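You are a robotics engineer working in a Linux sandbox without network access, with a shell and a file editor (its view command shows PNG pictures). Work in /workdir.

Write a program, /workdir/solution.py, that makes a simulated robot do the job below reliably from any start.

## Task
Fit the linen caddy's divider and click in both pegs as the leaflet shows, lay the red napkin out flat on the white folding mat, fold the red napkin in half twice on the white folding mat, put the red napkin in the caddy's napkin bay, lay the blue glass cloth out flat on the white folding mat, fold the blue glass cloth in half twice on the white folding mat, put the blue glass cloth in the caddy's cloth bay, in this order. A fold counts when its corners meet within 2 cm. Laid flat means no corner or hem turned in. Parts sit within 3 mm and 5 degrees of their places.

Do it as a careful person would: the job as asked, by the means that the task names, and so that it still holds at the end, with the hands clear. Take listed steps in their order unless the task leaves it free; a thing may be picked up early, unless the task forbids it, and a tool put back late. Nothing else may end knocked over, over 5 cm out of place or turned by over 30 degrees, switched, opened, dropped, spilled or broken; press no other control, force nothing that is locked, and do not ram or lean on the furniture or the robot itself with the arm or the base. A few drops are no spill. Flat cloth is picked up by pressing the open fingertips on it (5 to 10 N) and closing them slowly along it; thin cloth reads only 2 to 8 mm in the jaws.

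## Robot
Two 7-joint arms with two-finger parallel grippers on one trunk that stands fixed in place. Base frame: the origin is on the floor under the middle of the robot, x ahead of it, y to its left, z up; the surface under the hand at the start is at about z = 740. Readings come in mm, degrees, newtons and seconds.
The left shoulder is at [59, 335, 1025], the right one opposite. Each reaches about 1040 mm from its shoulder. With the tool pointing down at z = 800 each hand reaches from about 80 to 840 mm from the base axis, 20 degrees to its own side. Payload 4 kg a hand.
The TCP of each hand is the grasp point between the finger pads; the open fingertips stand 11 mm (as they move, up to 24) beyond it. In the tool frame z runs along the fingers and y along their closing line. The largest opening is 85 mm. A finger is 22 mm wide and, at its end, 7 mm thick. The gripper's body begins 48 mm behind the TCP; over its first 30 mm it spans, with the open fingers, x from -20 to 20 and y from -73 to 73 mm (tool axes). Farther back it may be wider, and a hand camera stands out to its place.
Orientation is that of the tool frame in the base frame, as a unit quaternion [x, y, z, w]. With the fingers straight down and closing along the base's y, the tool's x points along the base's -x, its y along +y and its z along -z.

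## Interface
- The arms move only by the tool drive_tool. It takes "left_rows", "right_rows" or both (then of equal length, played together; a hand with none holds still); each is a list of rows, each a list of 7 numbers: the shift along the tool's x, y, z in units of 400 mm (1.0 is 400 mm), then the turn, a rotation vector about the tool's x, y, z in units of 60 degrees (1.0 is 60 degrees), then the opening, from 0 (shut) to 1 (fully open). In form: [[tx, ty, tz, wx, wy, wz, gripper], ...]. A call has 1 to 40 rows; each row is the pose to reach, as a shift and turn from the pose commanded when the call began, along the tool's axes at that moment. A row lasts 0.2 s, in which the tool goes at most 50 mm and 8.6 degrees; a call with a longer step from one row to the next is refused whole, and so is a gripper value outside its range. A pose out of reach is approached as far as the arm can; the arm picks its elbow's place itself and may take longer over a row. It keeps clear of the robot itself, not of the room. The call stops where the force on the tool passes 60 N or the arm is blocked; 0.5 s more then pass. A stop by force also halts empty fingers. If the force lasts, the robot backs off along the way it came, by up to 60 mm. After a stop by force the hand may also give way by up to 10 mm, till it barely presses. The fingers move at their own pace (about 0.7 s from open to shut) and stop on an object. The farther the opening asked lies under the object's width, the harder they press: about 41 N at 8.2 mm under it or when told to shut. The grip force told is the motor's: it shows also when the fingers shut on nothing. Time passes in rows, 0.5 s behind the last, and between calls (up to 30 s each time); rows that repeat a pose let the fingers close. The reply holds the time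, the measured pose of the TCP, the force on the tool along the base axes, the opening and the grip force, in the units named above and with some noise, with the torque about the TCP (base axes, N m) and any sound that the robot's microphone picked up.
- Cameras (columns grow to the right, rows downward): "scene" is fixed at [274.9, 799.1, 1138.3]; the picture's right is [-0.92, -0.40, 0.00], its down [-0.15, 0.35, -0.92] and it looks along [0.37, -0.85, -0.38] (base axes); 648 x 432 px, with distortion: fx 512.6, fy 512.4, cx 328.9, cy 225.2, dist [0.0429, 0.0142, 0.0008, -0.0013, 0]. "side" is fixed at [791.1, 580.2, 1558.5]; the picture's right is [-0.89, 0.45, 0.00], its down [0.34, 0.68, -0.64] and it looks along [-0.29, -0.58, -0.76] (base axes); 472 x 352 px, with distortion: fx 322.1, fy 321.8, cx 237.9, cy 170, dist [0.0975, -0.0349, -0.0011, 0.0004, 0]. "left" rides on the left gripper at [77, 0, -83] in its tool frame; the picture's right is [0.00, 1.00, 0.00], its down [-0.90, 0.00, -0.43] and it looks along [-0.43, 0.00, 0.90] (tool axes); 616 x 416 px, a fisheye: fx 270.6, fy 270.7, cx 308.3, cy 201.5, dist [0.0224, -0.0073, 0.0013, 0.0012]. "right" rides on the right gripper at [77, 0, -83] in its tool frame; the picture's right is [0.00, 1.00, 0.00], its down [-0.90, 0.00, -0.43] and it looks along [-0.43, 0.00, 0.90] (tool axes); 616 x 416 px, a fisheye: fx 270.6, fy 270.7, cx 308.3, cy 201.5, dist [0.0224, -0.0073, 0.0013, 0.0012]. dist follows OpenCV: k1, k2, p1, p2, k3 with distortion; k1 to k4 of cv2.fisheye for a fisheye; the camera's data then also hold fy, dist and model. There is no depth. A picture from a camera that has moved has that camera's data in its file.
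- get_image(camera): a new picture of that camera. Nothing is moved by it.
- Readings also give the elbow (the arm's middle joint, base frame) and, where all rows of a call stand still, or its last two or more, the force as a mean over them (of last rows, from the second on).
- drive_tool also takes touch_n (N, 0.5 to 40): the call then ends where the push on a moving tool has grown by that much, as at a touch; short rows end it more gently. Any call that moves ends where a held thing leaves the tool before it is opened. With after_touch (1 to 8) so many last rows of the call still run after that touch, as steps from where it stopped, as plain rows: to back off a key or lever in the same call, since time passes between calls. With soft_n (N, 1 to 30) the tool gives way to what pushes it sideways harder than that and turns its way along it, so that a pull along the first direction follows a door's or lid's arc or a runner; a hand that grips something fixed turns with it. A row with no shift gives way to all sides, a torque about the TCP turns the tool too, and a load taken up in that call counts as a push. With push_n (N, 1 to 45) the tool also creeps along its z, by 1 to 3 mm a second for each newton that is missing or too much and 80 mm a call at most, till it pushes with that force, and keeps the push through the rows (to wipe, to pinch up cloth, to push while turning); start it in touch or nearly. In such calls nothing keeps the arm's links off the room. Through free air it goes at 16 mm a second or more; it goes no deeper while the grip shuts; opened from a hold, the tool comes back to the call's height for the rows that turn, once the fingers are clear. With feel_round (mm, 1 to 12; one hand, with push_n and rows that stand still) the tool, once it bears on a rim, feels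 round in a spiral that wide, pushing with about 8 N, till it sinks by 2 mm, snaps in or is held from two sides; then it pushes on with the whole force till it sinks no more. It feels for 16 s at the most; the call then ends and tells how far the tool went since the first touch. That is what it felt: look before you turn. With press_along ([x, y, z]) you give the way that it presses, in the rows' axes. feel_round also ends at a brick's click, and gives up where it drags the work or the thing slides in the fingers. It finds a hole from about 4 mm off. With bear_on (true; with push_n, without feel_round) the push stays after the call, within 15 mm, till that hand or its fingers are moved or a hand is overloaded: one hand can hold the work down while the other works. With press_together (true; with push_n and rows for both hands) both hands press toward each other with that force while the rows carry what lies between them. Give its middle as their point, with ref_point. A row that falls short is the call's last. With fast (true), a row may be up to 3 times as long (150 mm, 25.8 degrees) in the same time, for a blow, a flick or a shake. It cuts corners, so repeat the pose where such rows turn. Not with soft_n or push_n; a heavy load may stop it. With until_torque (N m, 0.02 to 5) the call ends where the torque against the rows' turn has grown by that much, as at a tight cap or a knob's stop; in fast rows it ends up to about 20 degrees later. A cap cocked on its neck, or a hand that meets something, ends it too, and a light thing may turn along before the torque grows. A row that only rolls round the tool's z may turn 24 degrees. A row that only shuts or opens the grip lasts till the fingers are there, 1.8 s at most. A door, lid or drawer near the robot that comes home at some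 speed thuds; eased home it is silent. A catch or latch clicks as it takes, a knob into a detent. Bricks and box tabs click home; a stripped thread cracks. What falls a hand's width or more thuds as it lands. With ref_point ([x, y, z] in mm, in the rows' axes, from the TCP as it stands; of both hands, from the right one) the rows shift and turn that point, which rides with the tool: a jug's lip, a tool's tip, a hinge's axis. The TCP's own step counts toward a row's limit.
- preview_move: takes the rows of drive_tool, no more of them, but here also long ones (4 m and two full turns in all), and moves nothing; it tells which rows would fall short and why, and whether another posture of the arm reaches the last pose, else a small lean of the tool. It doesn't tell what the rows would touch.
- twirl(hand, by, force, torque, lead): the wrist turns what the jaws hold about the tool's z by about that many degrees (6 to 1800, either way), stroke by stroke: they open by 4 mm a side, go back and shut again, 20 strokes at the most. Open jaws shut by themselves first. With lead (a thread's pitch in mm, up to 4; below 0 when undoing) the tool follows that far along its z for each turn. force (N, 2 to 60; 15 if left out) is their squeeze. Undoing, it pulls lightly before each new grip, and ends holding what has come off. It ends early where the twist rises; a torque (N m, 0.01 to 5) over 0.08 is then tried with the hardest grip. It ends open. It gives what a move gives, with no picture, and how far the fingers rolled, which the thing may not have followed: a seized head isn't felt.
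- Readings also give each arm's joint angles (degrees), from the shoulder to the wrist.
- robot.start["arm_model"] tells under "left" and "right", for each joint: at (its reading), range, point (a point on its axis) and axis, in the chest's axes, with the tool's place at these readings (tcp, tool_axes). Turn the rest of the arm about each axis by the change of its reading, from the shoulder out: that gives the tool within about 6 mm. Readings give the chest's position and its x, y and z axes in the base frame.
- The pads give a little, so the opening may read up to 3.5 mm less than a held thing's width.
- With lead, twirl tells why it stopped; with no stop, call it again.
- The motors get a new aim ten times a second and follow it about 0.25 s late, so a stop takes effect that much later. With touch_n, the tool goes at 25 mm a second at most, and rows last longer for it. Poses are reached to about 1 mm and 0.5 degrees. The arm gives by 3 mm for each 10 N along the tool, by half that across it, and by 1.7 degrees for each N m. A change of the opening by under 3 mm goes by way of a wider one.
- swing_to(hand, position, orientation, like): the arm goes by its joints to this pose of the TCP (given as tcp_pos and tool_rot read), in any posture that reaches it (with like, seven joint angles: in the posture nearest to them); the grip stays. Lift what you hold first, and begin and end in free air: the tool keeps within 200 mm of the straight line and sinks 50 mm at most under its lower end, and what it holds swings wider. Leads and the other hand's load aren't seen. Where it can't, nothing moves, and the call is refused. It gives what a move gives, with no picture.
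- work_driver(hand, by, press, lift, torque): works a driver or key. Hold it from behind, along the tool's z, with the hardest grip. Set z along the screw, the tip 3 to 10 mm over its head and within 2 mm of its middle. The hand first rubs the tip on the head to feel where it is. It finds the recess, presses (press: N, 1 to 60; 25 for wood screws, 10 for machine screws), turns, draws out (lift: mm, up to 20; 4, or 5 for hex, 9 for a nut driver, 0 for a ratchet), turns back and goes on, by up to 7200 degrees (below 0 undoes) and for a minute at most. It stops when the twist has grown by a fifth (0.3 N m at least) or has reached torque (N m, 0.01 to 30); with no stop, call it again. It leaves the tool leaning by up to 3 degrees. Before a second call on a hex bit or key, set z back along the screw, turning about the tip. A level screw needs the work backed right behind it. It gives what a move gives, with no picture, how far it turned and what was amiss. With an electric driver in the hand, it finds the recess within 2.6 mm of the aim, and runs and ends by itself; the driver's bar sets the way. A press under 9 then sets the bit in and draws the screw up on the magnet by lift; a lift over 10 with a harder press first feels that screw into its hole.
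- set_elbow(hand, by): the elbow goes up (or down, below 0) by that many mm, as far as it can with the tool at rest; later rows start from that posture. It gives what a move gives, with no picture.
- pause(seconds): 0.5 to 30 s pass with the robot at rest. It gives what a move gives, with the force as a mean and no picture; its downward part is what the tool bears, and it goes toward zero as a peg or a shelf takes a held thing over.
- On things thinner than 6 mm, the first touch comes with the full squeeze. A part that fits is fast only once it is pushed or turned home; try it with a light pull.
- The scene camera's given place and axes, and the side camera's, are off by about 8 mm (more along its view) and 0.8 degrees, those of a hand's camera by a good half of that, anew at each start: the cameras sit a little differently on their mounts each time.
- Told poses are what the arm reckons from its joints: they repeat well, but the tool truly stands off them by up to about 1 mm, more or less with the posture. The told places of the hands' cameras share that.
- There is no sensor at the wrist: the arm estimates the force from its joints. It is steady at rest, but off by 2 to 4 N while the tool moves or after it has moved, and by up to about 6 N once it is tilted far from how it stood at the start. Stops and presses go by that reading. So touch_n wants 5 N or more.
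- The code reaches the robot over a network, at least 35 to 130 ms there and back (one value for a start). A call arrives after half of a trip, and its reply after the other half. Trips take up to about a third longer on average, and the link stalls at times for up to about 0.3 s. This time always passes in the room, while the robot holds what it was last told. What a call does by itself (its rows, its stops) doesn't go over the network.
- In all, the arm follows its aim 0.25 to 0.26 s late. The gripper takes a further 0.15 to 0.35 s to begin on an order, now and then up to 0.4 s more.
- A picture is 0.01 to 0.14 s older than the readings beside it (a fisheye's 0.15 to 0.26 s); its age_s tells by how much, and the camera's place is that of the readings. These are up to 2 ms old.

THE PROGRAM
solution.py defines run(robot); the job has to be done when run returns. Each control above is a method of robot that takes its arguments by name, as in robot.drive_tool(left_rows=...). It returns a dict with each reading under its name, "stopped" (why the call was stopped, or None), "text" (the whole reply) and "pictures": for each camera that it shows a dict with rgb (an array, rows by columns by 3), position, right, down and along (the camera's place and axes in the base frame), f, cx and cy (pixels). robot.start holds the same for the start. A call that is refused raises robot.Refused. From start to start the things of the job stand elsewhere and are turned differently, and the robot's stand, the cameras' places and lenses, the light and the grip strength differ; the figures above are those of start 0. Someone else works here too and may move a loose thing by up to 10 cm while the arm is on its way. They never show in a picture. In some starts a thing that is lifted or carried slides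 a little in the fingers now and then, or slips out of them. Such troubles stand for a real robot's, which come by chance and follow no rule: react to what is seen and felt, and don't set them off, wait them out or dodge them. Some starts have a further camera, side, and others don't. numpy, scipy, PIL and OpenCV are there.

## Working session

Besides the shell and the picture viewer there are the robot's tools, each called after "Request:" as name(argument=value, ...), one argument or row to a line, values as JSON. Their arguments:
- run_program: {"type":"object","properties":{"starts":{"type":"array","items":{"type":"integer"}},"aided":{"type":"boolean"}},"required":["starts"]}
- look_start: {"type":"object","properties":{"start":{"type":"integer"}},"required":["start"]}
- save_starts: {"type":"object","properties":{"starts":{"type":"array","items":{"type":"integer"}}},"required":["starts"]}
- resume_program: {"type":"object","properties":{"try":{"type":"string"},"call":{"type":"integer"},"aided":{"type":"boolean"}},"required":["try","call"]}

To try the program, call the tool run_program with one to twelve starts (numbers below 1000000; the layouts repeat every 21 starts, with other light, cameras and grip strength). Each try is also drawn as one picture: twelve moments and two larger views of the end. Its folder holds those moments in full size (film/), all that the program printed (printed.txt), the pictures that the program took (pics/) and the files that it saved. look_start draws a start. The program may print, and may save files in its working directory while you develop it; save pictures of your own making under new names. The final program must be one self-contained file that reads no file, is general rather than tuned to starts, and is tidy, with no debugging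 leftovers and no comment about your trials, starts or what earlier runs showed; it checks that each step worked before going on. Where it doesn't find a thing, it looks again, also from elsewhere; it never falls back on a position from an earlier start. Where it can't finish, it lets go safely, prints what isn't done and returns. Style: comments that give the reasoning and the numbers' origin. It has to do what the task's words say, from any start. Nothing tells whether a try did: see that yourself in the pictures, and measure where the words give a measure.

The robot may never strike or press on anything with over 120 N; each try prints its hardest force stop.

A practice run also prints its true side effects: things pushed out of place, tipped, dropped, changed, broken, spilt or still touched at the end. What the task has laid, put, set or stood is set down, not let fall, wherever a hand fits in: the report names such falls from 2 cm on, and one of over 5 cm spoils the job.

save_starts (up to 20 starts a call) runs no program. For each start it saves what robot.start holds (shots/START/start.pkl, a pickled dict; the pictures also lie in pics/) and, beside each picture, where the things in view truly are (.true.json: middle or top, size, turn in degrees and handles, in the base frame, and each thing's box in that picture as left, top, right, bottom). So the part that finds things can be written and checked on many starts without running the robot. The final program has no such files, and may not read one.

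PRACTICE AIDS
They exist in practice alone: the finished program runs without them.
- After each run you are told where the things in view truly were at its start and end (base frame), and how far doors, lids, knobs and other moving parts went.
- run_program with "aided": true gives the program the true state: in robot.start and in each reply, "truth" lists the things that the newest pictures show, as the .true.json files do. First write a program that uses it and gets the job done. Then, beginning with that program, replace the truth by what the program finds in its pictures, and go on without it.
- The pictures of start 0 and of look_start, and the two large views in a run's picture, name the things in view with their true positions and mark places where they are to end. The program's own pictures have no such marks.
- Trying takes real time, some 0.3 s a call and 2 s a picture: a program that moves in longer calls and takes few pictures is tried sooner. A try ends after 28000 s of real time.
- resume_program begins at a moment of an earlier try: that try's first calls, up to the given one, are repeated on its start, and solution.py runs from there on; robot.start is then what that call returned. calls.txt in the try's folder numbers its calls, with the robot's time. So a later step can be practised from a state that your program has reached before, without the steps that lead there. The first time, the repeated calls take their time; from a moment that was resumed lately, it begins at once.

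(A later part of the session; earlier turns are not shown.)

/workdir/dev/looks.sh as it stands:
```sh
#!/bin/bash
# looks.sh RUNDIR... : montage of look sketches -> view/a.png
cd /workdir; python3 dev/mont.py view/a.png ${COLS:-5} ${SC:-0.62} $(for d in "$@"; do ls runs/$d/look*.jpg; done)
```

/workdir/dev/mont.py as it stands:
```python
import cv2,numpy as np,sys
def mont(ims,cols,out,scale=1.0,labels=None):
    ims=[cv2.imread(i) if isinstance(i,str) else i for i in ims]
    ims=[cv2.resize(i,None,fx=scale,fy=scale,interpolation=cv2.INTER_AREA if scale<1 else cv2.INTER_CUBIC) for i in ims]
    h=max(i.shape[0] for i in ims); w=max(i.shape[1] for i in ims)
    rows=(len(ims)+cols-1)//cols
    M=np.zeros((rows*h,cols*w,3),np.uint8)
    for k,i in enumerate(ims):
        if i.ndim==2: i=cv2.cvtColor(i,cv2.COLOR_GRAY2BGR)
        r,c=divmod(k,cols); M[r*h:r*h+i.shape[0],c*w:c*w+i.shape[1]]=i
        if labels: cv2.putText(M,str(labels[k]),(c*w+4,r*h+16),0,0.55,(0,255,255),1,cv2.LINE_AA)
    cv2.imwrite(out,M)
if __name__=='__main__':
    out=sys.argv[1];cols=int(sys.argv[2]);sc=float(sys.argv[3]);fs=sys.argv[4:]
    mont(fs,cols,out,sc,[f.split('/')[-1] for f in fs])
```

Request:
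run_program(
  starts=[1,2,5,11],
  aided=true,
)

```text
start 1: the program ran to its end; ended at 419 s after 145 calls; force stops 0; side effects: none; picture: runs/029_start1/film.png
truly, at the start (base frame, mm): caddy divider middle [625.0, -135.0, 779.0], turned -90.0 degrees; red marker peg middle [500.0, -258.0, 756.0], turned -87.0 degrees; blue marker peg middle [430.0, -168.0, 756.0], turned 79.0 degrees; red napkin middle [348.0, -428.0, 759.0], its own corners [[370.0, -440.0, 741.0], [273.0, -348.0, 741.0], [267.0, -392.0, 741.0], [342.0, -476.0, 741.0]], 25% lying open; white folding mat top [398.0, -135.0, 742.0], turned 90.0 degrees; caddy's napkin bay top [339.0, 153.0, 744.0], turned 90.0 degrees; blue glass cloth middle [491.0, -562.0, 762.0], its own corners [[421.0, -561.0, 743.0], [461.0, -624.0, 741.0], [543.0, -614.0, 741.0], [477.0, -540.0, 741.0]], 23% lying open; caddy's cloth bay top [535.0, 153.0, 744.0], turned 90.0 degrees; linen caddy middle [437.0, 166.0, 760.0], turned 0.0 degrees; parts holder middle [608.0, -135.0, 754.0], turned -90.0 degrees; leaflet middle [778.0, -20.0, 873.0], turned -98.0 degrees
truly, at the end (base frame, mm): caddy divider middle [439.0, 154.0, 769.0], turned -89.0 degrees; red marker peg middle [286.0, 186.0, 754.0], turned -53.0 degrees; blue marker peg middle [537.0, 267.0, 786.0], turned 138.0 degrees; red napkin middle [411.0, -128.0, 749.0], its own corners [[271.0, -278.0, 753.0], [291.0, -19.0, 774.0], [527.0, 6.0, 743.0], [537.0, -221.0, 748.0]], 81% lying open; white folding mat top [398.0, -135.0, 742.0], turned 90.0 degrees; caddy's napkin bay top [341.0, 154.0, 744.0], turned 91.0 degrees; blue glass cloth middle [491.0, -562.0, 762.0], its own corners [[421.0, -561.0, 743.0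], [461.0, -624.0, 741.0], [543.0, -614.0, 741.0], [477.0, -540.0, 741.0]], 23% lying open; caddy's cloth bay top [537.0, 156.0, 744.0], turned 91.0 degrees; brown mailer right inner wall middle [362.0, 552.0, 741.0], turned to 0.0 degrees (shut 90.0, open 0.0); descaler carton middle [339.0, 440.0, 749.0], turned -4.0 degrees; brown mailer right wall top middle [362.0, 589.0, 741.0], turned to 0.0 degrees (shut 90.0, open 0.0); test strip case middle [464.0, 445.0, 748.0], turned 5.0 degrees; brown mailer right outer wall middle [362.0, 627.0, 741.0], turned to -0.0 degrees (shut 90.0, open 0.0); brown mailer right front ear middle [275.0, 641.0, 741.0], turned to -0.0 degrees (shut 90.0, open 0.0); brown mailer front wall middle [273.0, 760.0, 741.0], turned to 0.0 degrees (shut 90.0, open 0.0)
truly, parts that move: brown mailer right inner wall turns from 90 (shut) to 0 (open) degrees: 0 at the start, 0 to 0 on the way, 0 at the end; brown mailer right wall top turns from 90 (shut) to 0 (open) degrees: 0 at the start, 0 to 0 on the way, 0 at the end; brown mailer right outer wall turns from 90 (shut) to 0 (open) degrees: -0 at the start, -0 to -0 on the way, -0 at the end; brown mailer right back ear turns from 90 (shut) to 0 (open) degrees: 0 at the start, 0 to 0 on the way, 0 at the end; brown mailer right lid wing turns from 90 (shut) to 0 (open) degrees: 0 at the start, 0 to 0 on the way, 0 at the end; brown mailer right front ear turns from 90 (shut) to 0 (open) degrees: -0 at the start, -0 to -0 on the way, -0 at the end; brown mailer front wall turns from 90 (shut) to 0 (open) degrees: 0 at the start, 0 to 0 on the way, 0 at the end

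start 2: the program ran to its end; ended at 364 s after 152 calls; force stops 0; side effects: none; picture: runs/029_start2/film.png
truly, at the start (base frame, mm): caddy divider middle [738.0, -37.0, 779.0], turned -89.0 degrees; red marker peg middle [790.0, 111.0, 754.0], turned -141.0 degrees; blue marker peg middle [710.0, 88.0, 754.0], turned 102.0 degrees; red napkin middle [448.0, -328.0, 759.0], its own corners [[470.0, -340.0, 741.0], [372.0, -248.0, 741.0], [367.0, -292.0, 741.0], [442.0, -377.0, 741.0]], 25% lying open; white folding mat top [497.0, -35.0, 742.0], turned 90.0 degrees; caddy's napkin bay top [439.0, 253.0, 744.0], turned 90.0 degrees; blue glass cloth middle [591.0, -462.0, 762.0], its own corners [[521.0, -461.0, 743.0], [560.0, -524.0, 741.0], [642.0, -514.0, 741.0], [577.0, -440.0, 741.0]], 23% lying open; caddy's cloth bay top [635.0, 253.0, 744.0], turned 90.0 degrees; descaler carton middle [439.0, 540.0, 749.0], turned -4.0 degrees; brown mailer right inner wall middle [462.0, 652.0, 741.0], turned to 0.0 degrees (shut 90.0, open 0.0); brown mailer right wall top middle [462.0, 689.0, 741.0], turned to 0.0 degrees (shut 90.0, open 0.0); test strip case middle [564.0, 545.0, 748.0], turned 5.0 degrees; brown mailer right outer wall middle [462.0, 727.0, 741.0], turned to -0.0 degrees (shut 90.0, open 0.0); brown mailer right front ear middle [375.0, 741.0, 741.0], turned to -0.0 degrees (shut 90.0, open 0.0); brown mailer right back ear middle [549.0, 741.0, 741.0], turned to 0.0 degrees (shut 90.0, open 0.0); brown mailer right lid wing middle [637.0, 747.0, 741.0], turned to 0.0 degrees (shut 90.0, open 0.0)
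truly, at the end (base frame, mm): caddy divider middle [538.0, 253.0, 769.0], turned -90.0 degrees; red marker peg middle [437.0, 364.0, 786.0], turned -166.0 degrees; blue marker peg middle [637.0, 364.0, 786.0], turned 176.0 degrees; red napkin middle [499.0, -27.0, 745.0], its own corners [[381.0, 110.0, 743.0], [387.0, -166.0, 762.0], [660.0, -150.0, 751.0], [577.0, 111.0, 745.0]], 88% lying open; white folding mat top [497.0, -35.0, 742.0], turned 90.0 degrees; caddy's napkin bay top [439.0, 253.0, 744.0], turned 90.0 degrees; blue glass cloth middle [591.0, -462.0, 762.0], its own corners [[521.0, -461.0, 743.0], [560.0, -524.0, 741.0], [642.0, -514.0, 741.0], [577.0, -440.0, 741.0]], 23% lying open; caddy's cloth bay top [635.0, 253.0, 744.0], turned 90.0 degrees; descaler carton middle [439.0, 540.0, 749.0], turned -4.0 degrees; test strip case middle [564.0, 545.0, 748.0], turned 5.0 degrees; linen caddy middle [537.0, 265.0, 760.0], turned 0.0 degrees
truly, parts that move: brown mailer right inner wall turns from 90 (shut) to 0 (open) degrees: 0 at the start, 0 to 0 on the way, 0 at the end; brown mailer right wall top turns from 90 (shut) to 0 (open) degrees: 0 at the start, 0 to 0 on the way, 0 at the end; brown mailer right outer wall turns from 90 (shut) to 0 (open) degrees: -0 at the start, -0 to -0 on the way, -0 at the end; brown mailer right front ear turns from 90 (shut) to 0 (open) degrees: -0 at the start, -0 to -0 on the way, -0 at the end; brown mailer right back ear turns from 90 (shut) to 0 (open) degrees: 0 at the start, 0 to 0 on the way, 0 at the end; brown mailer right lid wing turns from 90 (shut) to 0 (open) degrees: 0 at the start, 0 to 0 on the way, 0 at the end

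start 5: the program ran to its end; ended at 398 s after 156 calls; force stops 0; side effects: none; picture: runs/029_start5/film.png
truly, at the start (base frame, mm): caddy divider middle [771.0, -146.0, 779.0], turned -90.0 degrees; red marker peg middle [860.0, -223.0, 754.0], turned 11.0 degrees; blue marker peg middle [665.0, -257.0, 756.0], turned -57.0 degrees; red napkin middle [498.0, -478.0, 759.0], its own corners [[520.0, -490.0, 741.0], [423.0, -398.0, 741.0], [417.0, -442.0, 741.0], [492.0, -526.0, 741.0]], 25% lying open; white folding mat top [548.0, -185.0, 742.0], turned 90.0 degrees; caddy's napkin bay top [489.0, 103.0, 744.0], turned 90.0 degrees; blue glass cloth middle [641.0, -612.0, 762.0], its own corners [[571.0, -611.0, 743.0], [611.0, -674.0, 741.0], [693.0, -664.0, 741.0], [627.0, -590.0, 741.0]], 23% lying open; caddy's cloth bay top [685.0, 103.0, 744.0], turned 90.0 degrees; linen caddy middle [587.0, 116.0, 760.0], turned 0.0 degrees; parts holder middle [754.0, -146.0, 754.0], turned -90.0 degrees
truly, at the end (base frame, mm): caddy divider middle [659.0, 15.0, 743.0], turned -152.0 degrees; red marker peg middle [437.0, 245.0, 786.0], turned 56.0 degrees; blue marker peg middle [629.0, 300.0, 786.0], turned -53.0 degrees; red napkin middle [511.0, -186.0, 745.0], its own corners [[669.0, -43.0, 745.0], [631.0, -311.0, 743.0], [384.0, -313.0, 747.0], [388.0, -53.0, 756.0]], 90% lying open; white folding mat top [548.0, -185.0, 742.0], turned 90.0 degrees; caddy's napkin bay top [470.0, 138.0, 744.0], turned 106.0 degrees; blue glass cloth middle [641.0, -612.0, 762.0], its own corners [[571.0, -611.0, 743.0], [611.0, -674.0, 741.0], [693.0, -664.0, 741.0], [627.0, -590.0, 741.0]], 23% lying open; caddy's cloth bay top [658.0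, 193.0, 744.0], turned 106.0 degrees; brown mailer right front ear middle [425.0, 591.0, 741.0], turned to -0.0 degrees (shut 90.0, open 0.0); brown mailer right inner wall middle [512.0, 502.0, 741.0], turned to 0.0 degrees (shut 90.0, open 0.0); brown mailer right wall top middle [512.0, 539.0, 741.0], turned to 0.0 degrees (shut 90.0, open 0.0); brown mailer right outer wall middle [512.0, 577.0, 741.0], turned to -0.0 degrees (shut 90.0, open 0.0); descaler carton middle [489.0, 390.0, 749.0], turned -4.0 degrees; brown mailer front wall middle [423.0, 710.0, 741.0], turned to 0.0 degrees (shut 90.0, open 0.0); brown mailer right back ear middle [599.0, 591.0, 741.0], turned to 0.0 degrees (shut 90.0, open 0.0); brown mailer middle [512.0, 710.0, 741.0], turned -90.0 degrees
truly, parts that move: brown mailer right inner wall turns from 90 (shut) to 0 (open) degrees: 0 at the start, 0 to 0 on the way, 0 at the end; brown mailer right wall top turns from 90 (shut) to 0 (open) degrees: 0 at the start, 0 to 0 on the way, 0 at the end; brown mailer right outer wall turns from 90 (shut) to 0 (open) degrees: -0 at the start, -0 to -0 on the way, -0 at the end; brown mailer right back ear turns from 90 (shut) to 0 (open) degrees: 0 at the start, 0 to 0 on the way, 0 at the end; brown mailer right lid wing turns from 90 (shut) to 0 (open) degrees: 0 at the start, 0 to 0 on the way, 0 at the end; brown mailer right front ear turns from 90 (shut) to 0 (open) degrees: -0 at the start, -0 to -0 on the way, -0 at the end; brown mailer front wall turns from 90 (shut) to 0 (open) degrees: 0 at the start, 0 to 0 on the way, 0 at the end

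start 11: the program ran to its end; ended at 353 s after 129 calls; force stops 0; side effects: none; picture: runs/029_start11/film.png
truly, at the start (base frame, mm): caddy divider middle [825.0, -35.0, 779.0], turned -90.0 degrees; red marker peg middle [662.0, -164.0, 756.0], turned -58.0 degrees; blue marker peg middle [897.0, 54.0, 754.0], turned -162.0 degrees; red napkin middle [548.0, -328.0, 759.0], its own corners [[570.0, -340.0, 741.0], [473.0, -248.0, 741.0], [467.0, -292.0, 741.0], [542.0, -376.0, 741.0]], 25% lying open; white folding mat top [598.0, -35.0, 742.0], turned 90.0 degrees; caddy's napkin bay top [539.0, 253.0, 744.0], turned 90.0 degrees; blue glass cloth middle [691.0, -461.0, 762.0], its own corners [[621.0, -461.0, 743.0], [661.0, -524.0, 741.0], [743.0, -514.0, 741.0], [677.0, -440.0, 741.0]], 23% lying open; caddy's cloth bay top [735.0, 253.0, 744.0], turned 90.0 degrees; descaler carton middle [539.0, 540.0, 749.0], turned -4.0 degrees; brown mailer right inner wall middle [562.0, 652.0, 741.0], turned to 0.0 degrees (shut 90.0, open 0.0); brown mailer right wall top middle [562.0, 689.0, 741.0], turned to 0.0 degrees (shut 90.0, open 0.0); brown mailer right front ear middle [475.0, 741.0, 741.0], turned to -0.0 degrees (shut 90.0, open 0.0); brown mailer right outer wall middle [562.0, 727.0, 741.0], turned to -0.0 degrees (shut 90.0, open 0.0); test strip case middle [664.0, 545.0, 748.0], turned 5.0 degrees; brown mailer right back ear middle [649.0, 741.0, 741.0], turned to 0.0 degrees (shut 90.0, open 0.0); brown mailer front wall middle [473.0, 860.0, 741.0], turned to 0.0 degrees (shut 90.0, open 0.0)
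truly, at the end (base frame, mm): caddy divider middle [632.0, 256.0, 769.0], turned -92.0 degrees; red marker peg middle [484.0, 209.0, 754.0], turned -159.0 degrees; blue marker peg middle [780.0, 72.0, 750.0], turned 167.0 degrees; red napkin middle [608.0, -43.0, 746.0], its own corners [[459.0, -183.0, 756.0], [734.0, -160.0, 743.0], [742.0, 92.0, 754.0], [461.0, 78.0, 745.0]], 89% lying open; white folding mat top [598.0, -35.0, 742.0], turned 90.0 degrees; caddy's napkin bay top [533.0, 259.0, 744.0], turned 88.0 degrees; blue glass cloth middle [691.0, -461.0, 762.0], its own corners [[621.0, -461.0, 743.0], [661.0, -524.0, 741.0], [743.0, -514.0, 741.0], [677.0, -440.0, 741.0]], 23% lying open; caddy's cloth bay top [729.0, 253.0, 744.0], turned 88.0 degrees; descaler carton middle [539.0, 540.0, 749.0], turned -4.0 degrees; brown mailer right inner wall middle [562.0, 652.0, 741.0], turned to 0.0 degrees (shut 90.0, open 0.0); brown mailer right front ear middle [475.0, 741.0, 741.0], turned to -0.0 degrees (shut 90.0, open 0.0); brown mailer right wall top middle [562.0, 689.0, 741.0], turned to 0.0 degrees (shut 90.0, open 0.0); test strip case middle [664.0, 545.0, 748.0], turned 5.0 degrees; brown mailer right outer wall middle [562.0, 727.0, 741.0], turned to -0.0 degrees (shut 90.0, open 0.0); brown mailer right back ear middle [649.0, 741.0, 741.0], turned to 0.0 degrees (shut 90.0, open 0.0); linen caddy middle [632.0, 269.0, 760.0], turned -2.0 degrees
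truly, parts that move: brown mailer right inner wall turns from 90 (shut) to 0 (open) degrees: 0 at the start, 0 to 0 on the way, 0 at the end; brown mailer right wall top turns from 90 (shut) to 0 (open) degrees: 0 at the start, 0 to 0 on the way, 0 at the end; brown mailer right front ear turns from 90 (shut) to 0 (open) degrees: -0 at the start, -0 to -0 on the way, -0 at the end; brown mailer right outer wall turns from 90 (shut) to 0 (open) degrees: -0 at the start, -0 to -0 on the way, -0 at the end; brown mailer right back ear turns from 90 (shut) to 0 (open) degrees: 0 at the start, 0 to 0 on the way, 0 at the end; brown mailer front wall turns from 90 (shut) to 0 (open) degrees: 0 at the start, 0 to 0 on the way, 0 at the end
```

```bash
cd /workdir; sed -n '/CHECKPOINT parts/,$p' runs/029_start2/log.txt | cut -c1-260; COLS=6 SC=0.55 dev/looks.sh 029_start2 029_start11
```

```text
CHECKPOINT parts t 147.7 real 267
LOOK 1 red area 0.27 box [163.2 175.3] whole False
  TRUTH  t=151 [[-28, -302, -1], [-126, -210, -1], [-131, -254, -1], [-56, -339, -1]] open 0.25 top 71 d [134, 44, 113, 46, 113, 146]
LOOK 2 red area 0.27 box [182.3 168. ] whole True
  TRUTH  t=154 [[-28, -302, -1], [-126, -210, -1], [-131, -254, -1], [-56, -339, -1]] open 0.25 top 71 d [134, 44, 113, 46, 113, 146]
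 MOVE drag  [0.51] [(2, 9)]
  pinched {'r': (2.1, 1, 9)} None
LOOK 3 red area 0.48 box [174.3 350.2] whole True
  TRUTH  t=175 [[103, -143, 9], [39, -30, 1], [-126, 128, 1], [-4, -97, 1]] open 0.45 top 29 d [130, 229, 256, 117, 356, 80]
 MOVE pair 0.69 cost 8  [0.85, 0.95] [(3, 68), (0, 2)]
  pinched {'l': (1.8, 21, 7), 'r': (1.8, 0, 6)} None
  plan cost 3
Laying out the red cloth: stopped in row 6 (left hand): the arm was blocked (hand on the other arm); the commanded pose is now the measured one.
LOOK 4 red area 0.43 box [140.6 396.9] whole True
  TRUTH  t=213 [[-127, 127, 4], [55, -49, 1], [74, -202, 26], [73, -18, 2]] open 0.4 top 35 d [254, 156, 185, 248, 387, 35]
 MOVE pair 0.34 cost 0  [0.51, 0.05] [(2, 14), (3, 99)]
  pinched {'l': (2.8, 1, 8), 'r': (2.1, 0, 7)} None
  plan cost 2
   span 232 pull 0.0   span 241 pull 1.8   span 250 pull 1.0   span 261 pull 0.1   span 271 pull 1.3   span 281 pull 1.4   span 290 pull 2.0   span 301 pull 1.7   span 310 pull 3.6  plan cost 10
  TRUTH hanging span 303 t=233 [[115, 199, 226], [193, 79, 235], [163, -161, 340], [192, 93, 262]] open 0.16 top 348 d [143, 264, 268, 135, 381, 30]
LOOK 5 red area 0.30 box [353.5 124.3] whole True
  TRUTH  t=247 [[-61, 189, -1], [0, 80, 1], [-116, -160, 20], [-28, 95, 5]] open 0.29 top 36 d [125, 268, 271, 99, 354, 32]
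 MOVE pair 0.63 cost 1  [0.51, 0.95] [(2, 11), (1, 3)]
  pinched {'l': (2.1, 0, 7), 'r': (2.1, 0, 8)} None
  plan cost 2
   span 224 pull 0.0   span 233 pull 1.0   span 243 pull 1.0   span 253 pull 2.1   span 261 pull 4.1  plan cost 12
  TRUTH hanging span 253 t=264 [[147, 151, 65], [162, 123, 330], [162, -155, 341], [165, -119, 62]] open 0.08 top 349 d [266, 279, 281, 271, 413, 361]
LOOK 6 red area 1.03 box [295.9 303. ] whole False
  TRUTH  t=278 [[141, 160, 1], [-135, 125, 15], [-149, -136, 11], [145, -128, 4]] open 0.95 top 16 d [279, 262, 295, 289, 415, 378]
LOOK 7 red area 1.03 box [295.9 303.2] whole True
  TRUTH  t=281 [[141, 160, 1], [-135, 125, 15], [-149, -136, 11], [145, -128, 4]] open 0.95 top 16 d [279, 262, 295, 289, 415, 378]
  flat? gaps [11.6  3.   8.9  1.2] waves [ 8.2 13.7 10.6  6.5] short [ -8.4   0.6   1.4 -11.7] local [[-146.0, 138.0], [-139.0, -142.0], [140.0, -138.0], [142.0, 154.0]]
 MOVE pair 1.25 cost 0 hem [0.9, 0.9] [(0, 40), (1, 32)]
  pinched {'l': (1.0, 4, 6), 'r': (1.8, 4, 5)} None
Laying out the red cloth: the fingers missed the cloth.
LOOK 8 red area 0.93 box [268.4 295.5] whole True
  TRUTH  t=308 [[145, 103, 1], [-132, 112, 18], [-149, -136, 11], [145, -128, 4]] open 0.85 top 33 d [278, 249, 295, 232, 380, 368]
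  flat? gaps [ 2.8  8.9  2.1 13.1] waves [13.8 10.5  5.9  9. ] short [ 14.1   3.8  29.2 -12. ] local [[-137.0, -141.0], [139.0, -138.0], [142.0, 113.0], [-150.0, 124.0]]
 MOVE pair 1.20 cost 0 hem [0.9, 0.9] [(0, 44), (1, 24)]
  pinched {'l': (6.6, 4, 8), 'r': (2.1, 4, 7)} None
  plan cost 2
  plan cost 10
  TRUTH hanging span 214 t=324 [[157, 143, 288], [170, -131, 308], [173, -117, 25], [149, 146, 66]] open 0.09 top 315 d [276, 283, 268, 222, 370, 369]
LOOK 9 red area 0.96 box [286.9 289.9] whole True
  TRUTH  t=336 [[-117, 147, 1], [-111, -128, 20], [161, -112, 9], [78, 148, 3]] open 0.88 top 21 d [276, 273, 273, 196, 381, 336]
  flat? gaps [ 5.4  9.3  0.9 34.2] waves [23.5 10.2  7.4 18.6] short [ 11.3 -11.9  -1.1  12.2] local [[-133.0, 142.0], [-117.0, -149.0], [162.0, -114.0], [135.0, 153.0]]
 MOVE pair 1.31 cost 0 hem [0.9, 0.9] [(1, 37), (2, 40)]
SHORT ['row 19 (row 19: joint 1 at its end (1 is at the shoulder); short by 30.0 mm and 8.0 degrees)']
travel: a pose is out of reach
swing refused it found no way there; nothing moved
Laying out the red cloth: the left arm finds no way.
LOOK 10 red area 0.96 box [287.1 289.8] whole True
  TRUTH  t=351 [[-117, 147, 1], [-111, -128, 20], [161, -112, 9], [78, 148, 3]] open 0.88 top 21 d [276, 273, 273, 196, 381, 336]
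  flat? gaps [ 5.2  8.8  1.  33.6] waves [23.8 10.2  7.2 18.5] short [ 11.8 -11.3  -2.   11.7] local [[-134.0, 142.0], [-117.0, -149.0], [163.0, -114.0], [134.0, 153.0]]
 MOVE pair 1.32 cost 0 hem [0.9, 0.9] [(1, 36), (2, 39)]
SHORT ['row 18 (row 18: joint 1 at its end (1 is at the shoulder); short by 3.0 mm and 1.0 degrees)']
travel: a pose is out of reach
swing refused it found no way there; nothing moved
Laying out the red cloth: the left arm finds no way.
SETBACK the red cloth won't lie flat
CHECKPOINT end t 364.4 real 763
```

View /workdir/view/a.png

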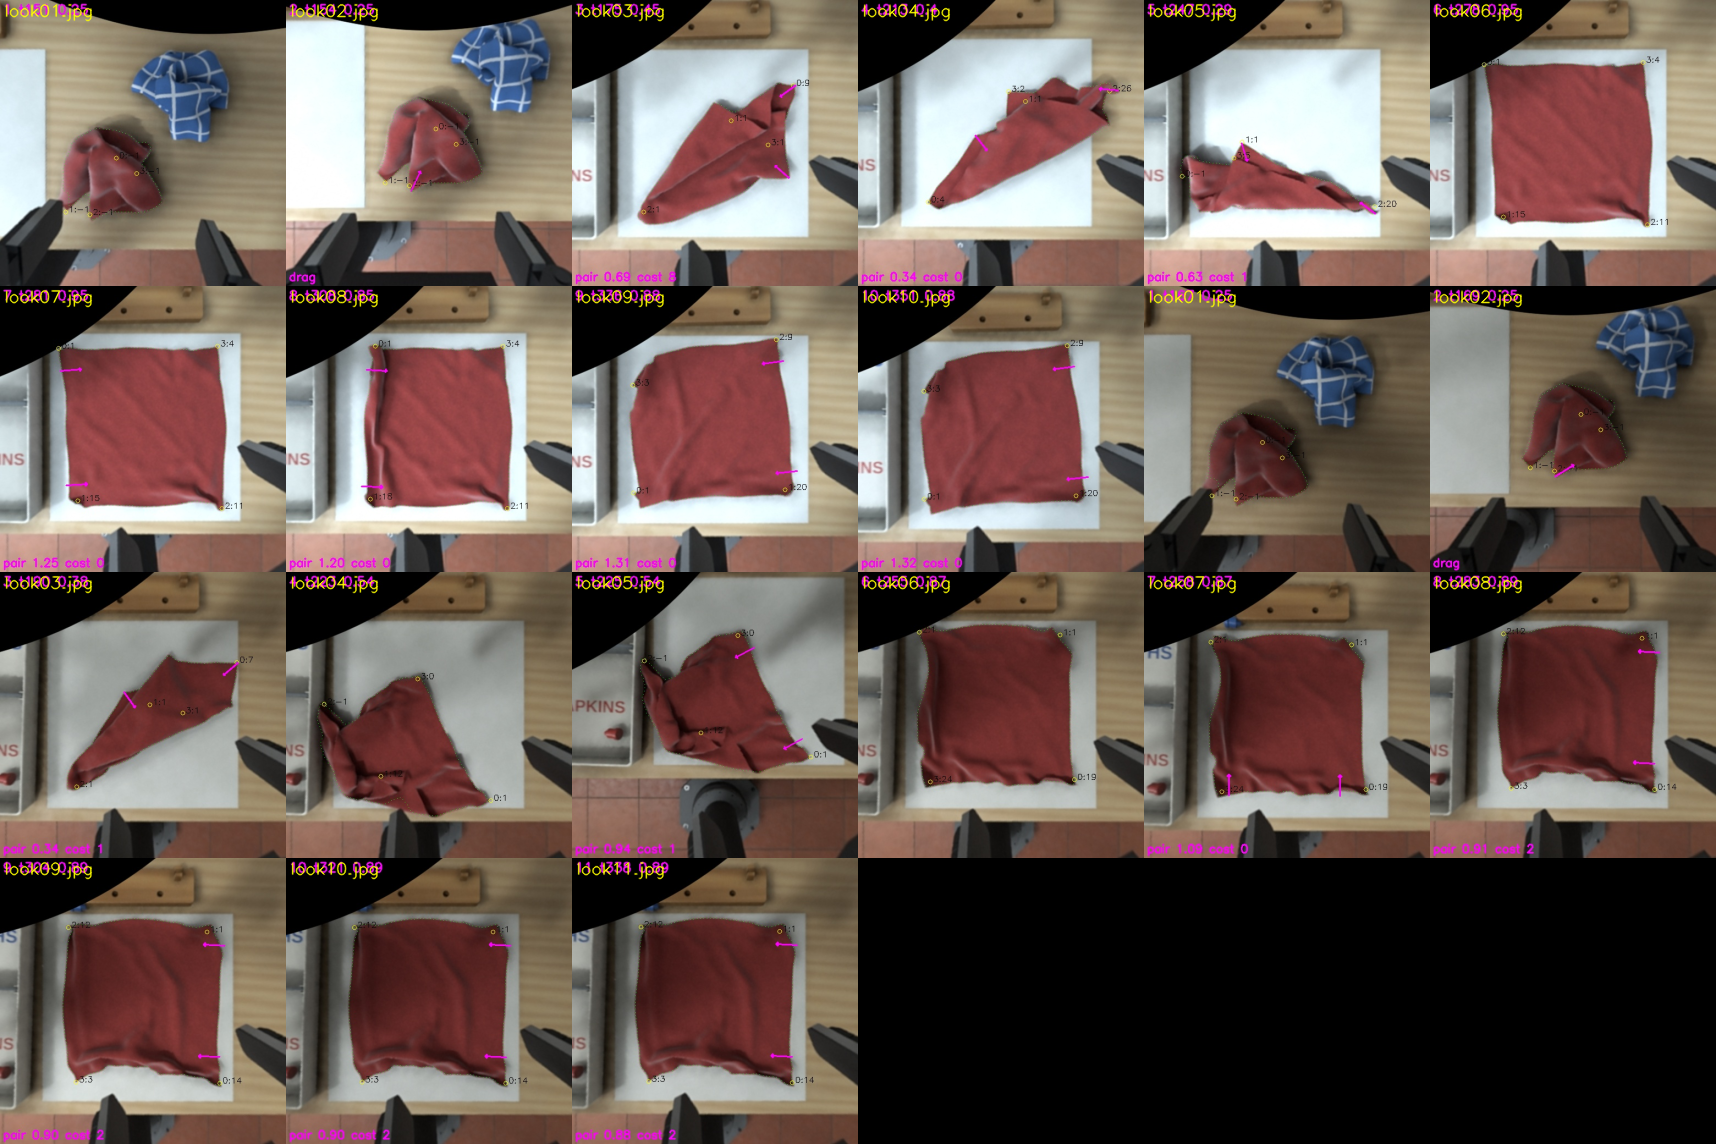

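```bash
cd /workdir; for s in 11 1 5; do echo "=== $s"; sed -n '/CHECKPOINT parts/,$p' runs/029_start$s/log.txt | grep -v 'plan cost' | sed 's/ local .*//; s/  TRUTH  t=[0-9]* //' | cut -c1-200 | awk 'NR>5'; done; COLS=6 SC=0.55 dev/looks.sh 029_start1 029_start5
```

```text
=== 11
 MOVE drag  [0.51] [(2, 9)]
  pinched {'r': (2.8, 0, 8)} None
LOOK 3 red area 0.40 box [137.5 377.1] whole True
[[94, -170, 7], [17, -12, 1], [-131, 120, 1], [2, -72, 1]] open 0.38 top 32 d [175, 199, 234, 134, 368, 61]
 MOVE pair 0.34 cost 1  [0.95, 0.15] [(0, 2), (1, 50)]
  pinched {'l': (2.5, 0, 7), 'r': (1.9, 0, 6)} None
  TRUTH hanging span 224 t=210 [[163, -114, 331], [181, 87, 307], [197, 187, 159], [166, 13, 109]] open 0.14 top 353 d [204, 179, 183, 256, 349, 211]
LOOK 4 red area 0.59 box [303.4 226.1] whole False
[[-156, -112, 1], [-112, 87, 12], [18, 190, -1], [64, 20, 0]] open 0.54 top 32 d [205, 167, 176, 257, 349, 189]
LOOK 5 red area 0.59 box [301.4 224.9] whole True
[[-156, -112, 1], [-112, 87, 12], [18, 190, -1], [64, 20, 0]] open 0.54 top 32 d [205, 167, 176, 257, 349, 189]
 MOVE pair 0.94 cost 1 hem [0.95, 0.95] [(0, 37), (3, 34)]
  pinched {'l': (1.6, 4, 6), 'r': (1.9, 4, 7)} None
  TRUTH hanging span 185 t=239 [[162, -133, 296], [119, -106, 40], [162, 141, 34], [171, 131, 311]] open 0.17 top 314 d [260, 251, 277, 265, 379, 364]
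LOOK 6 red area 0.96 box [293.8 282.5] whole False
[[-118, -133, 19], [144, -107, 1], [149, 148, 1], [-122, 128, 24]] open 0.87 top 27 d [264, 256, 273, 262, 389, 357]
LOOK 7 red area 0.96 box [293.9 283.4] whole True
[[-118, -133, 19], [144, -107, 1], [149, 148, 1], [-122, 128, 24]] open 0.87 top 27 d [264, 256, 273, 262, 389, 357]
  flat? gaps [16.7  2.1 28.5  0.9] waves [17.7 11.7 23.3 13.1] short [-3.  -2.3 -7.7 26.2]
 MOVE pair 1.09 cost 0 hem [0.9, 0.9] [(3, 12), (0, 47)]
  pinched {'l': (1.6, 4, 7), 'r': (1.9, 4, 8)} None
  TRUTH hanging span 201 t=271 [[147, -149, 301], [129, -107, 46], [142, 128, 38], [155, 118, 318]] open 0.14 top 318 d [259, 236, 280, 268, 382, 354]
LOOK 8 red area 0.96 box [290.4 297.8] whole True
[[-136, -148, 14], [138, -125, 1], [146, 126, 12], [-134, 112, 3]] open 0.89 top 29 d [276, 252, 281, 261, 394, 362]
  flat? gaps [ 6.4 19.2 15.8  7.8] waves [34.4 15.7 14.4 12.5] short [ 0.6 -2.  -2.2 22.8]
 MOVE pair 0.91 cost 2 hem [0.9, 0.9] [(0, 48), (1, 36)]
SHORT ['row 5 (row 5: the arm would meet the other arm; short by 11.0 mm and 3.0 degrees)']
travel: a pose is out of reach
swing refused it found no way there; nothing moved
Laying out the red cloth: the left arm finds no way.
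LOOK 9 red area 0.96 box [289.9 297.8] whole True
[[-136, -148, 14], [138, -125, 1], [146, 126, 12], [-134, 112, 3]] open 0.89 top 29 d [276, 252, 281, 261, 394, 362]
  flat? gaps [ 6.3 20.1 15.2  7.7] waves [34.6 15.8 15.8 11.5] short [ 0.7 -2.7 -2.  23.4]
 MOVE pair 0.90 cost 2 hem [0.9, 0.9] [(0, 47), (1, 36)]
SHORT ['row 1 (row 1: the arm would meet the other arm; short by 29.0 mm and 8.0 degrees)']
travel: a pose is out of reach
swing refused it found no way there; nothing moved
Laying out the red cloth: the left arm finds no way.
LOOK 10 red area 0.96 box [288.1 300.1] whole True
[[-136, -148, 14], [138, -125, 1], [146, 126, 12], [-134, 112, 3]] open 0.89 top 29 d [276, 252, 281, 261, 394, 362]
  flat? gaps [ 6.3 20.3 15.9  6. ] waves [35.1 15.6 15.8 11.8] short [ 1.9 -3.4 -3.4 25.2]
 MOVE pair 0.90 cost 2 hem [0.9, 0.9] [(0, 47), (1, 36)]
SHORT ['row 1 (row 1: the arm would meet the other arm; short by 24.0 mm and 7.0 degrees)']
travel: a pose is out of reach
swing refused it found no way there; nothing moved
Laying out the red cloth: the left arm finds no way.
LOOK 11 red area 0.96 box [288.2 300. ] whole True
[[-136, -148, 14], [138, -125, 1], [146, 126, 12], [-134, 112, 3]] open 0.89 top 29 d [276, 252, 281, 261, 394, 362]
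  flat? gaps [ 6.7 20.3 15.1  6.3] waves [35.5 16.5 14.6 11.8] short [ 2.  -3.2 -2.8 25.1]
 MOVE pair 0.88 cost 2 hem [0.9, 0.9] [(0, 47), (1, 36)]
SHORT ['row 1 (row 1: the arm would meet the other arm; short by 29.0 mm and 8.0 degrees)']
travel: a pose is out of reach
swing refused it found no way there; nothing moved
Laying out the red cloth: the left arm finds no way.
SETBACK the red cloth won't lie flat
CHECKPOINT end t 353.3 real 610
=== 1
LOOK 2 red area 0.42 box [228.4 183.8] whole True
[[-69, -8, 1], [-24, -120, 10], [20, 40, 1], [-84, 52, 0]] open 0.38 top 40 d [121, 167, 105, 62, 102, 183]
 MOVE pair 0.60 cost 7  [0.95, 0.66] [(1, 1), (2, 52)]
  pinched {'l': (2.0, 16, 6), 'r': (2.0, 1, 6)} None
  TRUTH hanging span 172 t=217 [[179, -84, 64], [165, -92, 345], [160, 65, 287], [169, 140, 91]] open 0.12 top 354 d [281, 168, 210, 226, 269, 344]
LOOK 3 red area 0.79 box [267.5 292.9] whole False
[[96, -98, 5], [-175, -83, 2], [-107, 56, 10], [74, 139, 8]] open 0.71 top 32 d [272, 155, 200, 239, 256, 335]
LOOK 4 red area 0.80 box [270.4 292.6] whole True
[[96, -98, 5], [-175, -83, 2], [-107, 56, 10], [74, 139, 8]] open 0.71 top 32 d [272, 155, 200, 239, 256, 335]
 MOVE pair 0.83 cost 0  [0.95, 0.95] [(1, 9), (0, 3)]
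  pinched {'l': (2.4, 0, 7), 'r': (0.0, 1, 7)} None
Laying out the red cloth: the fingers missed the cloth.
LOOK 5 red area 0.79 box [285.  262.9] whole True
[[76, -109, 3], [-169, -78, 2], [-107, 56, 10], [74, 139, 8]] open 0.71 top 31 d [247, 148, 200, 249, 247, 327]
 MOVE pair 0.30 cost 0  [0.47, 0.47] [(0, 3), (3, 17)]
SHORT ['row 15 (row 15: joint 1, 7 at its end (1 is at the shoulder); short by 4.0 mm and 1.0 degrees)']
travel: a pose is out of reach
  pinched {'l': (2.4, 0, 6), 'r': (0.0, 1, 5)} None
Laying out the red cloth: the fingers missed the cloth.
LOOK 6 red area 0.78 box [282.9 254. ] whole True
[[54, -107, 8], [-169, -78, 2], [-107, 56, 10], [63, 132, 10]] open 0.7 top 31 d [225, 148, 187, 240, 230, 314]
 MOVE pair 0.34 cost 0  [0.51, 0.04] [(0, 1), (3, 35)]
  pinched {'l': (2.7, 0, 7), 'r': (4.1, 1, 8)} None
  TRUTH hanging span 289 t=309 [[165, -163, 333], [164, -33, 91], [135, 198, 138], [175, 112, 337]] open 0.13 top 357 d [274, 238, 220, 276, 412, 286]
LOOK 7 red area 0.82 box [251.2 328.3] whole True
[[-118, -140, 23], [118, -42, 14], [51, 176, 0], [-113, 119, 13]] open 0.73 top 36 d [256, 229, 175, 260, 360, 282]
 MOVE pair 1.03 cost 11 hem [0.9, 0.9] [(3, 40), (0, 59)]
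  pinched {'l': (2.0, 4, 6), 'r': (2.7, 8, 8)} None
  TRUTH hanging span 236 t=337 [[165, -177, 301], [161, -88, 69], [137, 166, 134], [175, 80, 297]] open 0.14 top 322 d [248, 264, 188, 258, 383, 284]
LOOK 8 red area 0.82 box [271.6 320.8] whole True
[[-146, -175, 3], [112, -90, 13], [34, 156, 4], [-96, 75, 10]] open 0.73 top 31 d [272, 259, 154, 256, 378, 266]
 MOVE pair 1.16 cost 6 hem [0.9, 0.9] [(3, 35), (0, 54)]
  pinched {'l': (2.0, 4, 6), 'r': (2.4, 17, 7)} None
  TRUTH hanging span 233 t=365 [[151, -171, 304], [164, -53, 72], [156, 192, 166], [172, 85, 295]] open 0.15 top 315 d [260, 263, 168, 258, 389, 262]
LOOK 9 red area 0.74 box [259.  315.5] whole True
[[-141, -165, 1], [100, -62, 15], [8, 157, 11], [-110, 84, 16]] open 0.67 top 32 d [263, 238, 139, 252, 356, 257]
 MOVE pair 0.86 cost 3 hem [0.85, 0.9] [(0, 38), (1, 35)]
SHORT ['row 15 (row 15: joint 1 at its end (1 is at the shoulder); short by 38.0 mm and 1.0 degrees)']
travel: a pose is out of reach
  pinched {'l': (2.0, 3, 7), 'r': (2.0, 9, 13)} None
  TRUTH hanging span 191 t=404 [[163, -139, 291], [161, 104, 308], [153, 153, 43], [141, -86, 45]] open 0.11 top 308 d [244, 269, 240, 252, 383, 325]
SETBACK the red cloth won't lie flat
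CHECKPOINT end t 418.8 real 826
=== 5
LOOK 2 red area 0.55 box [194.2 360.1] whole False
[[13, -83, 10], [-137, 120, 0], [-5, -64, 1], [82, -161, 23]] open 0.5 top 26 d [254, 227, 132, 104, 28, 358]
LOOK 3 red area 0.55 box [195.8 359.9] whole True
[[13, -83, 10], [-137, 120, 0], [-5, -64, 1], [82, -161, 23]] open 0.5 top 26 d [254, 227, 132, 104, 28, 358]
 MOVE pair 0.41 cost 4  [0.27, 0.95] [(2, 109), (3, 10)]
  pinched {'l': (2.3, 13, 8), 'r': (2.0, 0, 6)} None
  TRUTH hanging span 154 t=200 [[151, -64, 67], [155, 154, 64], [185, 91, 247], [163, -79, 336]] open 0.15 top 347 d [219, 195, 194, 269, 240, 358]
LOOK 4 red area 0.73 box [274.9 247.6] whole False
[[84, -67, 1], [55, 162, 5], [-70, 88, 7], [-149, -75, 1]] open 0.66 top 41 d [231, 146, 182, 234, 219, 314]
LOOK 5 red area 0.73 box [275.9 242.1] whole True
[[84, -67, 1], [55, 162, 5], [-70, 88, 7], [-149, -75, 1]] open 0.66 top 41 d [231, 146, 182, 234, 219, 314]
 MOVE pair 0.45 cost 1  [0.56, 0.75] [(0, 3), (1, 38)]
  pinched {'l': (1.6, 0, 6), 'r': (1.3, 1, 6)} None
Laying out the red cloth: the fingers missed the cloth.
LOOK 6 red area 0.71 box [269.4 236.3] whole True
[[81, -60, 2], [28, 157, 0], [-69, 89, 6], [-149, -75, 1]] open 0.64 top 34 d [224, 119, 183, 231, 212, 293]
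 MOVE pair 0.17 cost 0  [0.26, 0.38] [(3, 9), (0, 1)]
  pinched {'l': (2.0, 0, 5), 'r': (1.6, 0, 6)} None
SHORT ['row 7 (row 7: the arm would meet the other arm; short by 14.0 mm and 2.0 degrees)']
Laying out the red cloth: a pose is out of reach.
LOOK 7 red area 0.44 box [148.7 380.1] whole True
[[-127, 127, 27], [69, -46, 0], [99, -176, 0], [46, -59, 4]] open 0.41 top 41 d [264, 133, 128, 256, 380, 26]
 MOVE pair 0.36 cost 0  [0.13, 0.5] [(1, 19), (0, 7)]
  pinched {'l': (1.6, 0, 8), 'r': (2.0, 1, 6)} None
  TRUTH hanging span 251 t=289 [[156, 132, 346], [166, -141, 326], [159, -162, 63], [168, 102, 63]] open 0.08 top 348 d [274, 263, 265, 284, 408, 358]
LOOK 8 red area 1.08 box [296.7 310. ] whole False
[[-148, 139, 1], [-140, -137, 18], [133, -168, 9], [140, 102, 1]] open 0.98 top 18 d [277, 275, 271, 291, 417, 369]
LOOK 9 red area 1.08 box [296.5 309.1] whole True
[[-148, 139, 1], [-140, -137, 18], [133, -168, 9], [140, 102, 1]] open 0.98 top 18 d [277, 275, 271, 291, 417, 369]
  flat? gaps [ 7.2  4.5 13.   0.4] waves [15.5  8.2  9.4  9.9] short [-10.   -7.4 -11.5 -12.2]
 MOVE pair 1.27 cost 8 hem [0.9, 0.9] [(1, 33), (2, 37)]
  pinched {'l': (2.0, 21, 6), 'r': (2.0, 6, 8)} None
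  TRUTH hanging span 206 t=332 [[152, 1, 121], [147, 118, 313], [155, -116, 301], [156, -50, 60]] open 0.11 top 327 d [224, 235, 249, 80, 215, 304]
LOOK 10 red area 0.65 box [262.4 262.5] whole False
[[51, 9, 4], [-116, 122, 1], [-137, -111, 7], [107, -53, 1]] open 0.59 top 30 d [202, 235, 251, 84, 224, 284]
LOOK 11 red area 0.65 box [263.3 262.5] whole True
[[51, 9, 4], [-116, 122, 1], [-137, -111, 7], [107, -53, 1]] open 0.59 top 30 d [202, 235, 251, 84, 224, 284]
 MOVE pair 0.73 cost 25  [0.9, 0.85] [(2, 14), (3, 9)]
  pinched {'l': (2.0, 40, 5), 'r': (8.8, 0, 7)} None
  TRUTH hanging span 240 t=367 [[150, 147, 62], [132, -117, 87], [165, -133, 333], [159, 136, 338]] open 0.09 top 350 d [266, 248, 270, 276, 390, 358]
LOOK 12 red area 0.98 box [299.1 286.1] whole False
[[122, 142, 3], [84, -125, 1], [-162, -127, 5], [-158, 132, 14]] open 0.9 top 22 d [270, 247, 260, 281, 392, 354]
LOOK 13 red area 0.99 box [295.9 291.3] whole False
[[122, 142, 3], [84, -125, 1], [-162, -127, 5], [-158, 132, 14]] open 0.9 top 22 d [270, 247, 260, 281, 392, 354]
LOOK 14 red area 0.99 box [296.5 291.2] whole False
[[122, 142, 3], [84, -125, 1], [-162, -127, 5], [-158, 132, 14]] open 0.9 top 22 d [270, 247, 260, 281, 392, 354]
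  flat? gaps [21.   9.3  2.2 11.1] waves [27.8 17.5 10.3  8.1] short [-13.4  26.6  -8.4  -6. ]
 MOVE pair 1.24 cost 2 hem [0.9, 0.9] [(1, 28), (0, 39)]
SHORT ['row 13 (row 13: joint 1 at its end (1 is at the shoulder); short by 6.0 mm and 1.0 degrees)']
travel: a pose is out of reach
swing refused it found no way there; nothing moved
Laying out the red cloth: the left arm finds no way.
SETBACK the red cloth won't lie flat
CHECKPOINT end t 397.9 real 803
```

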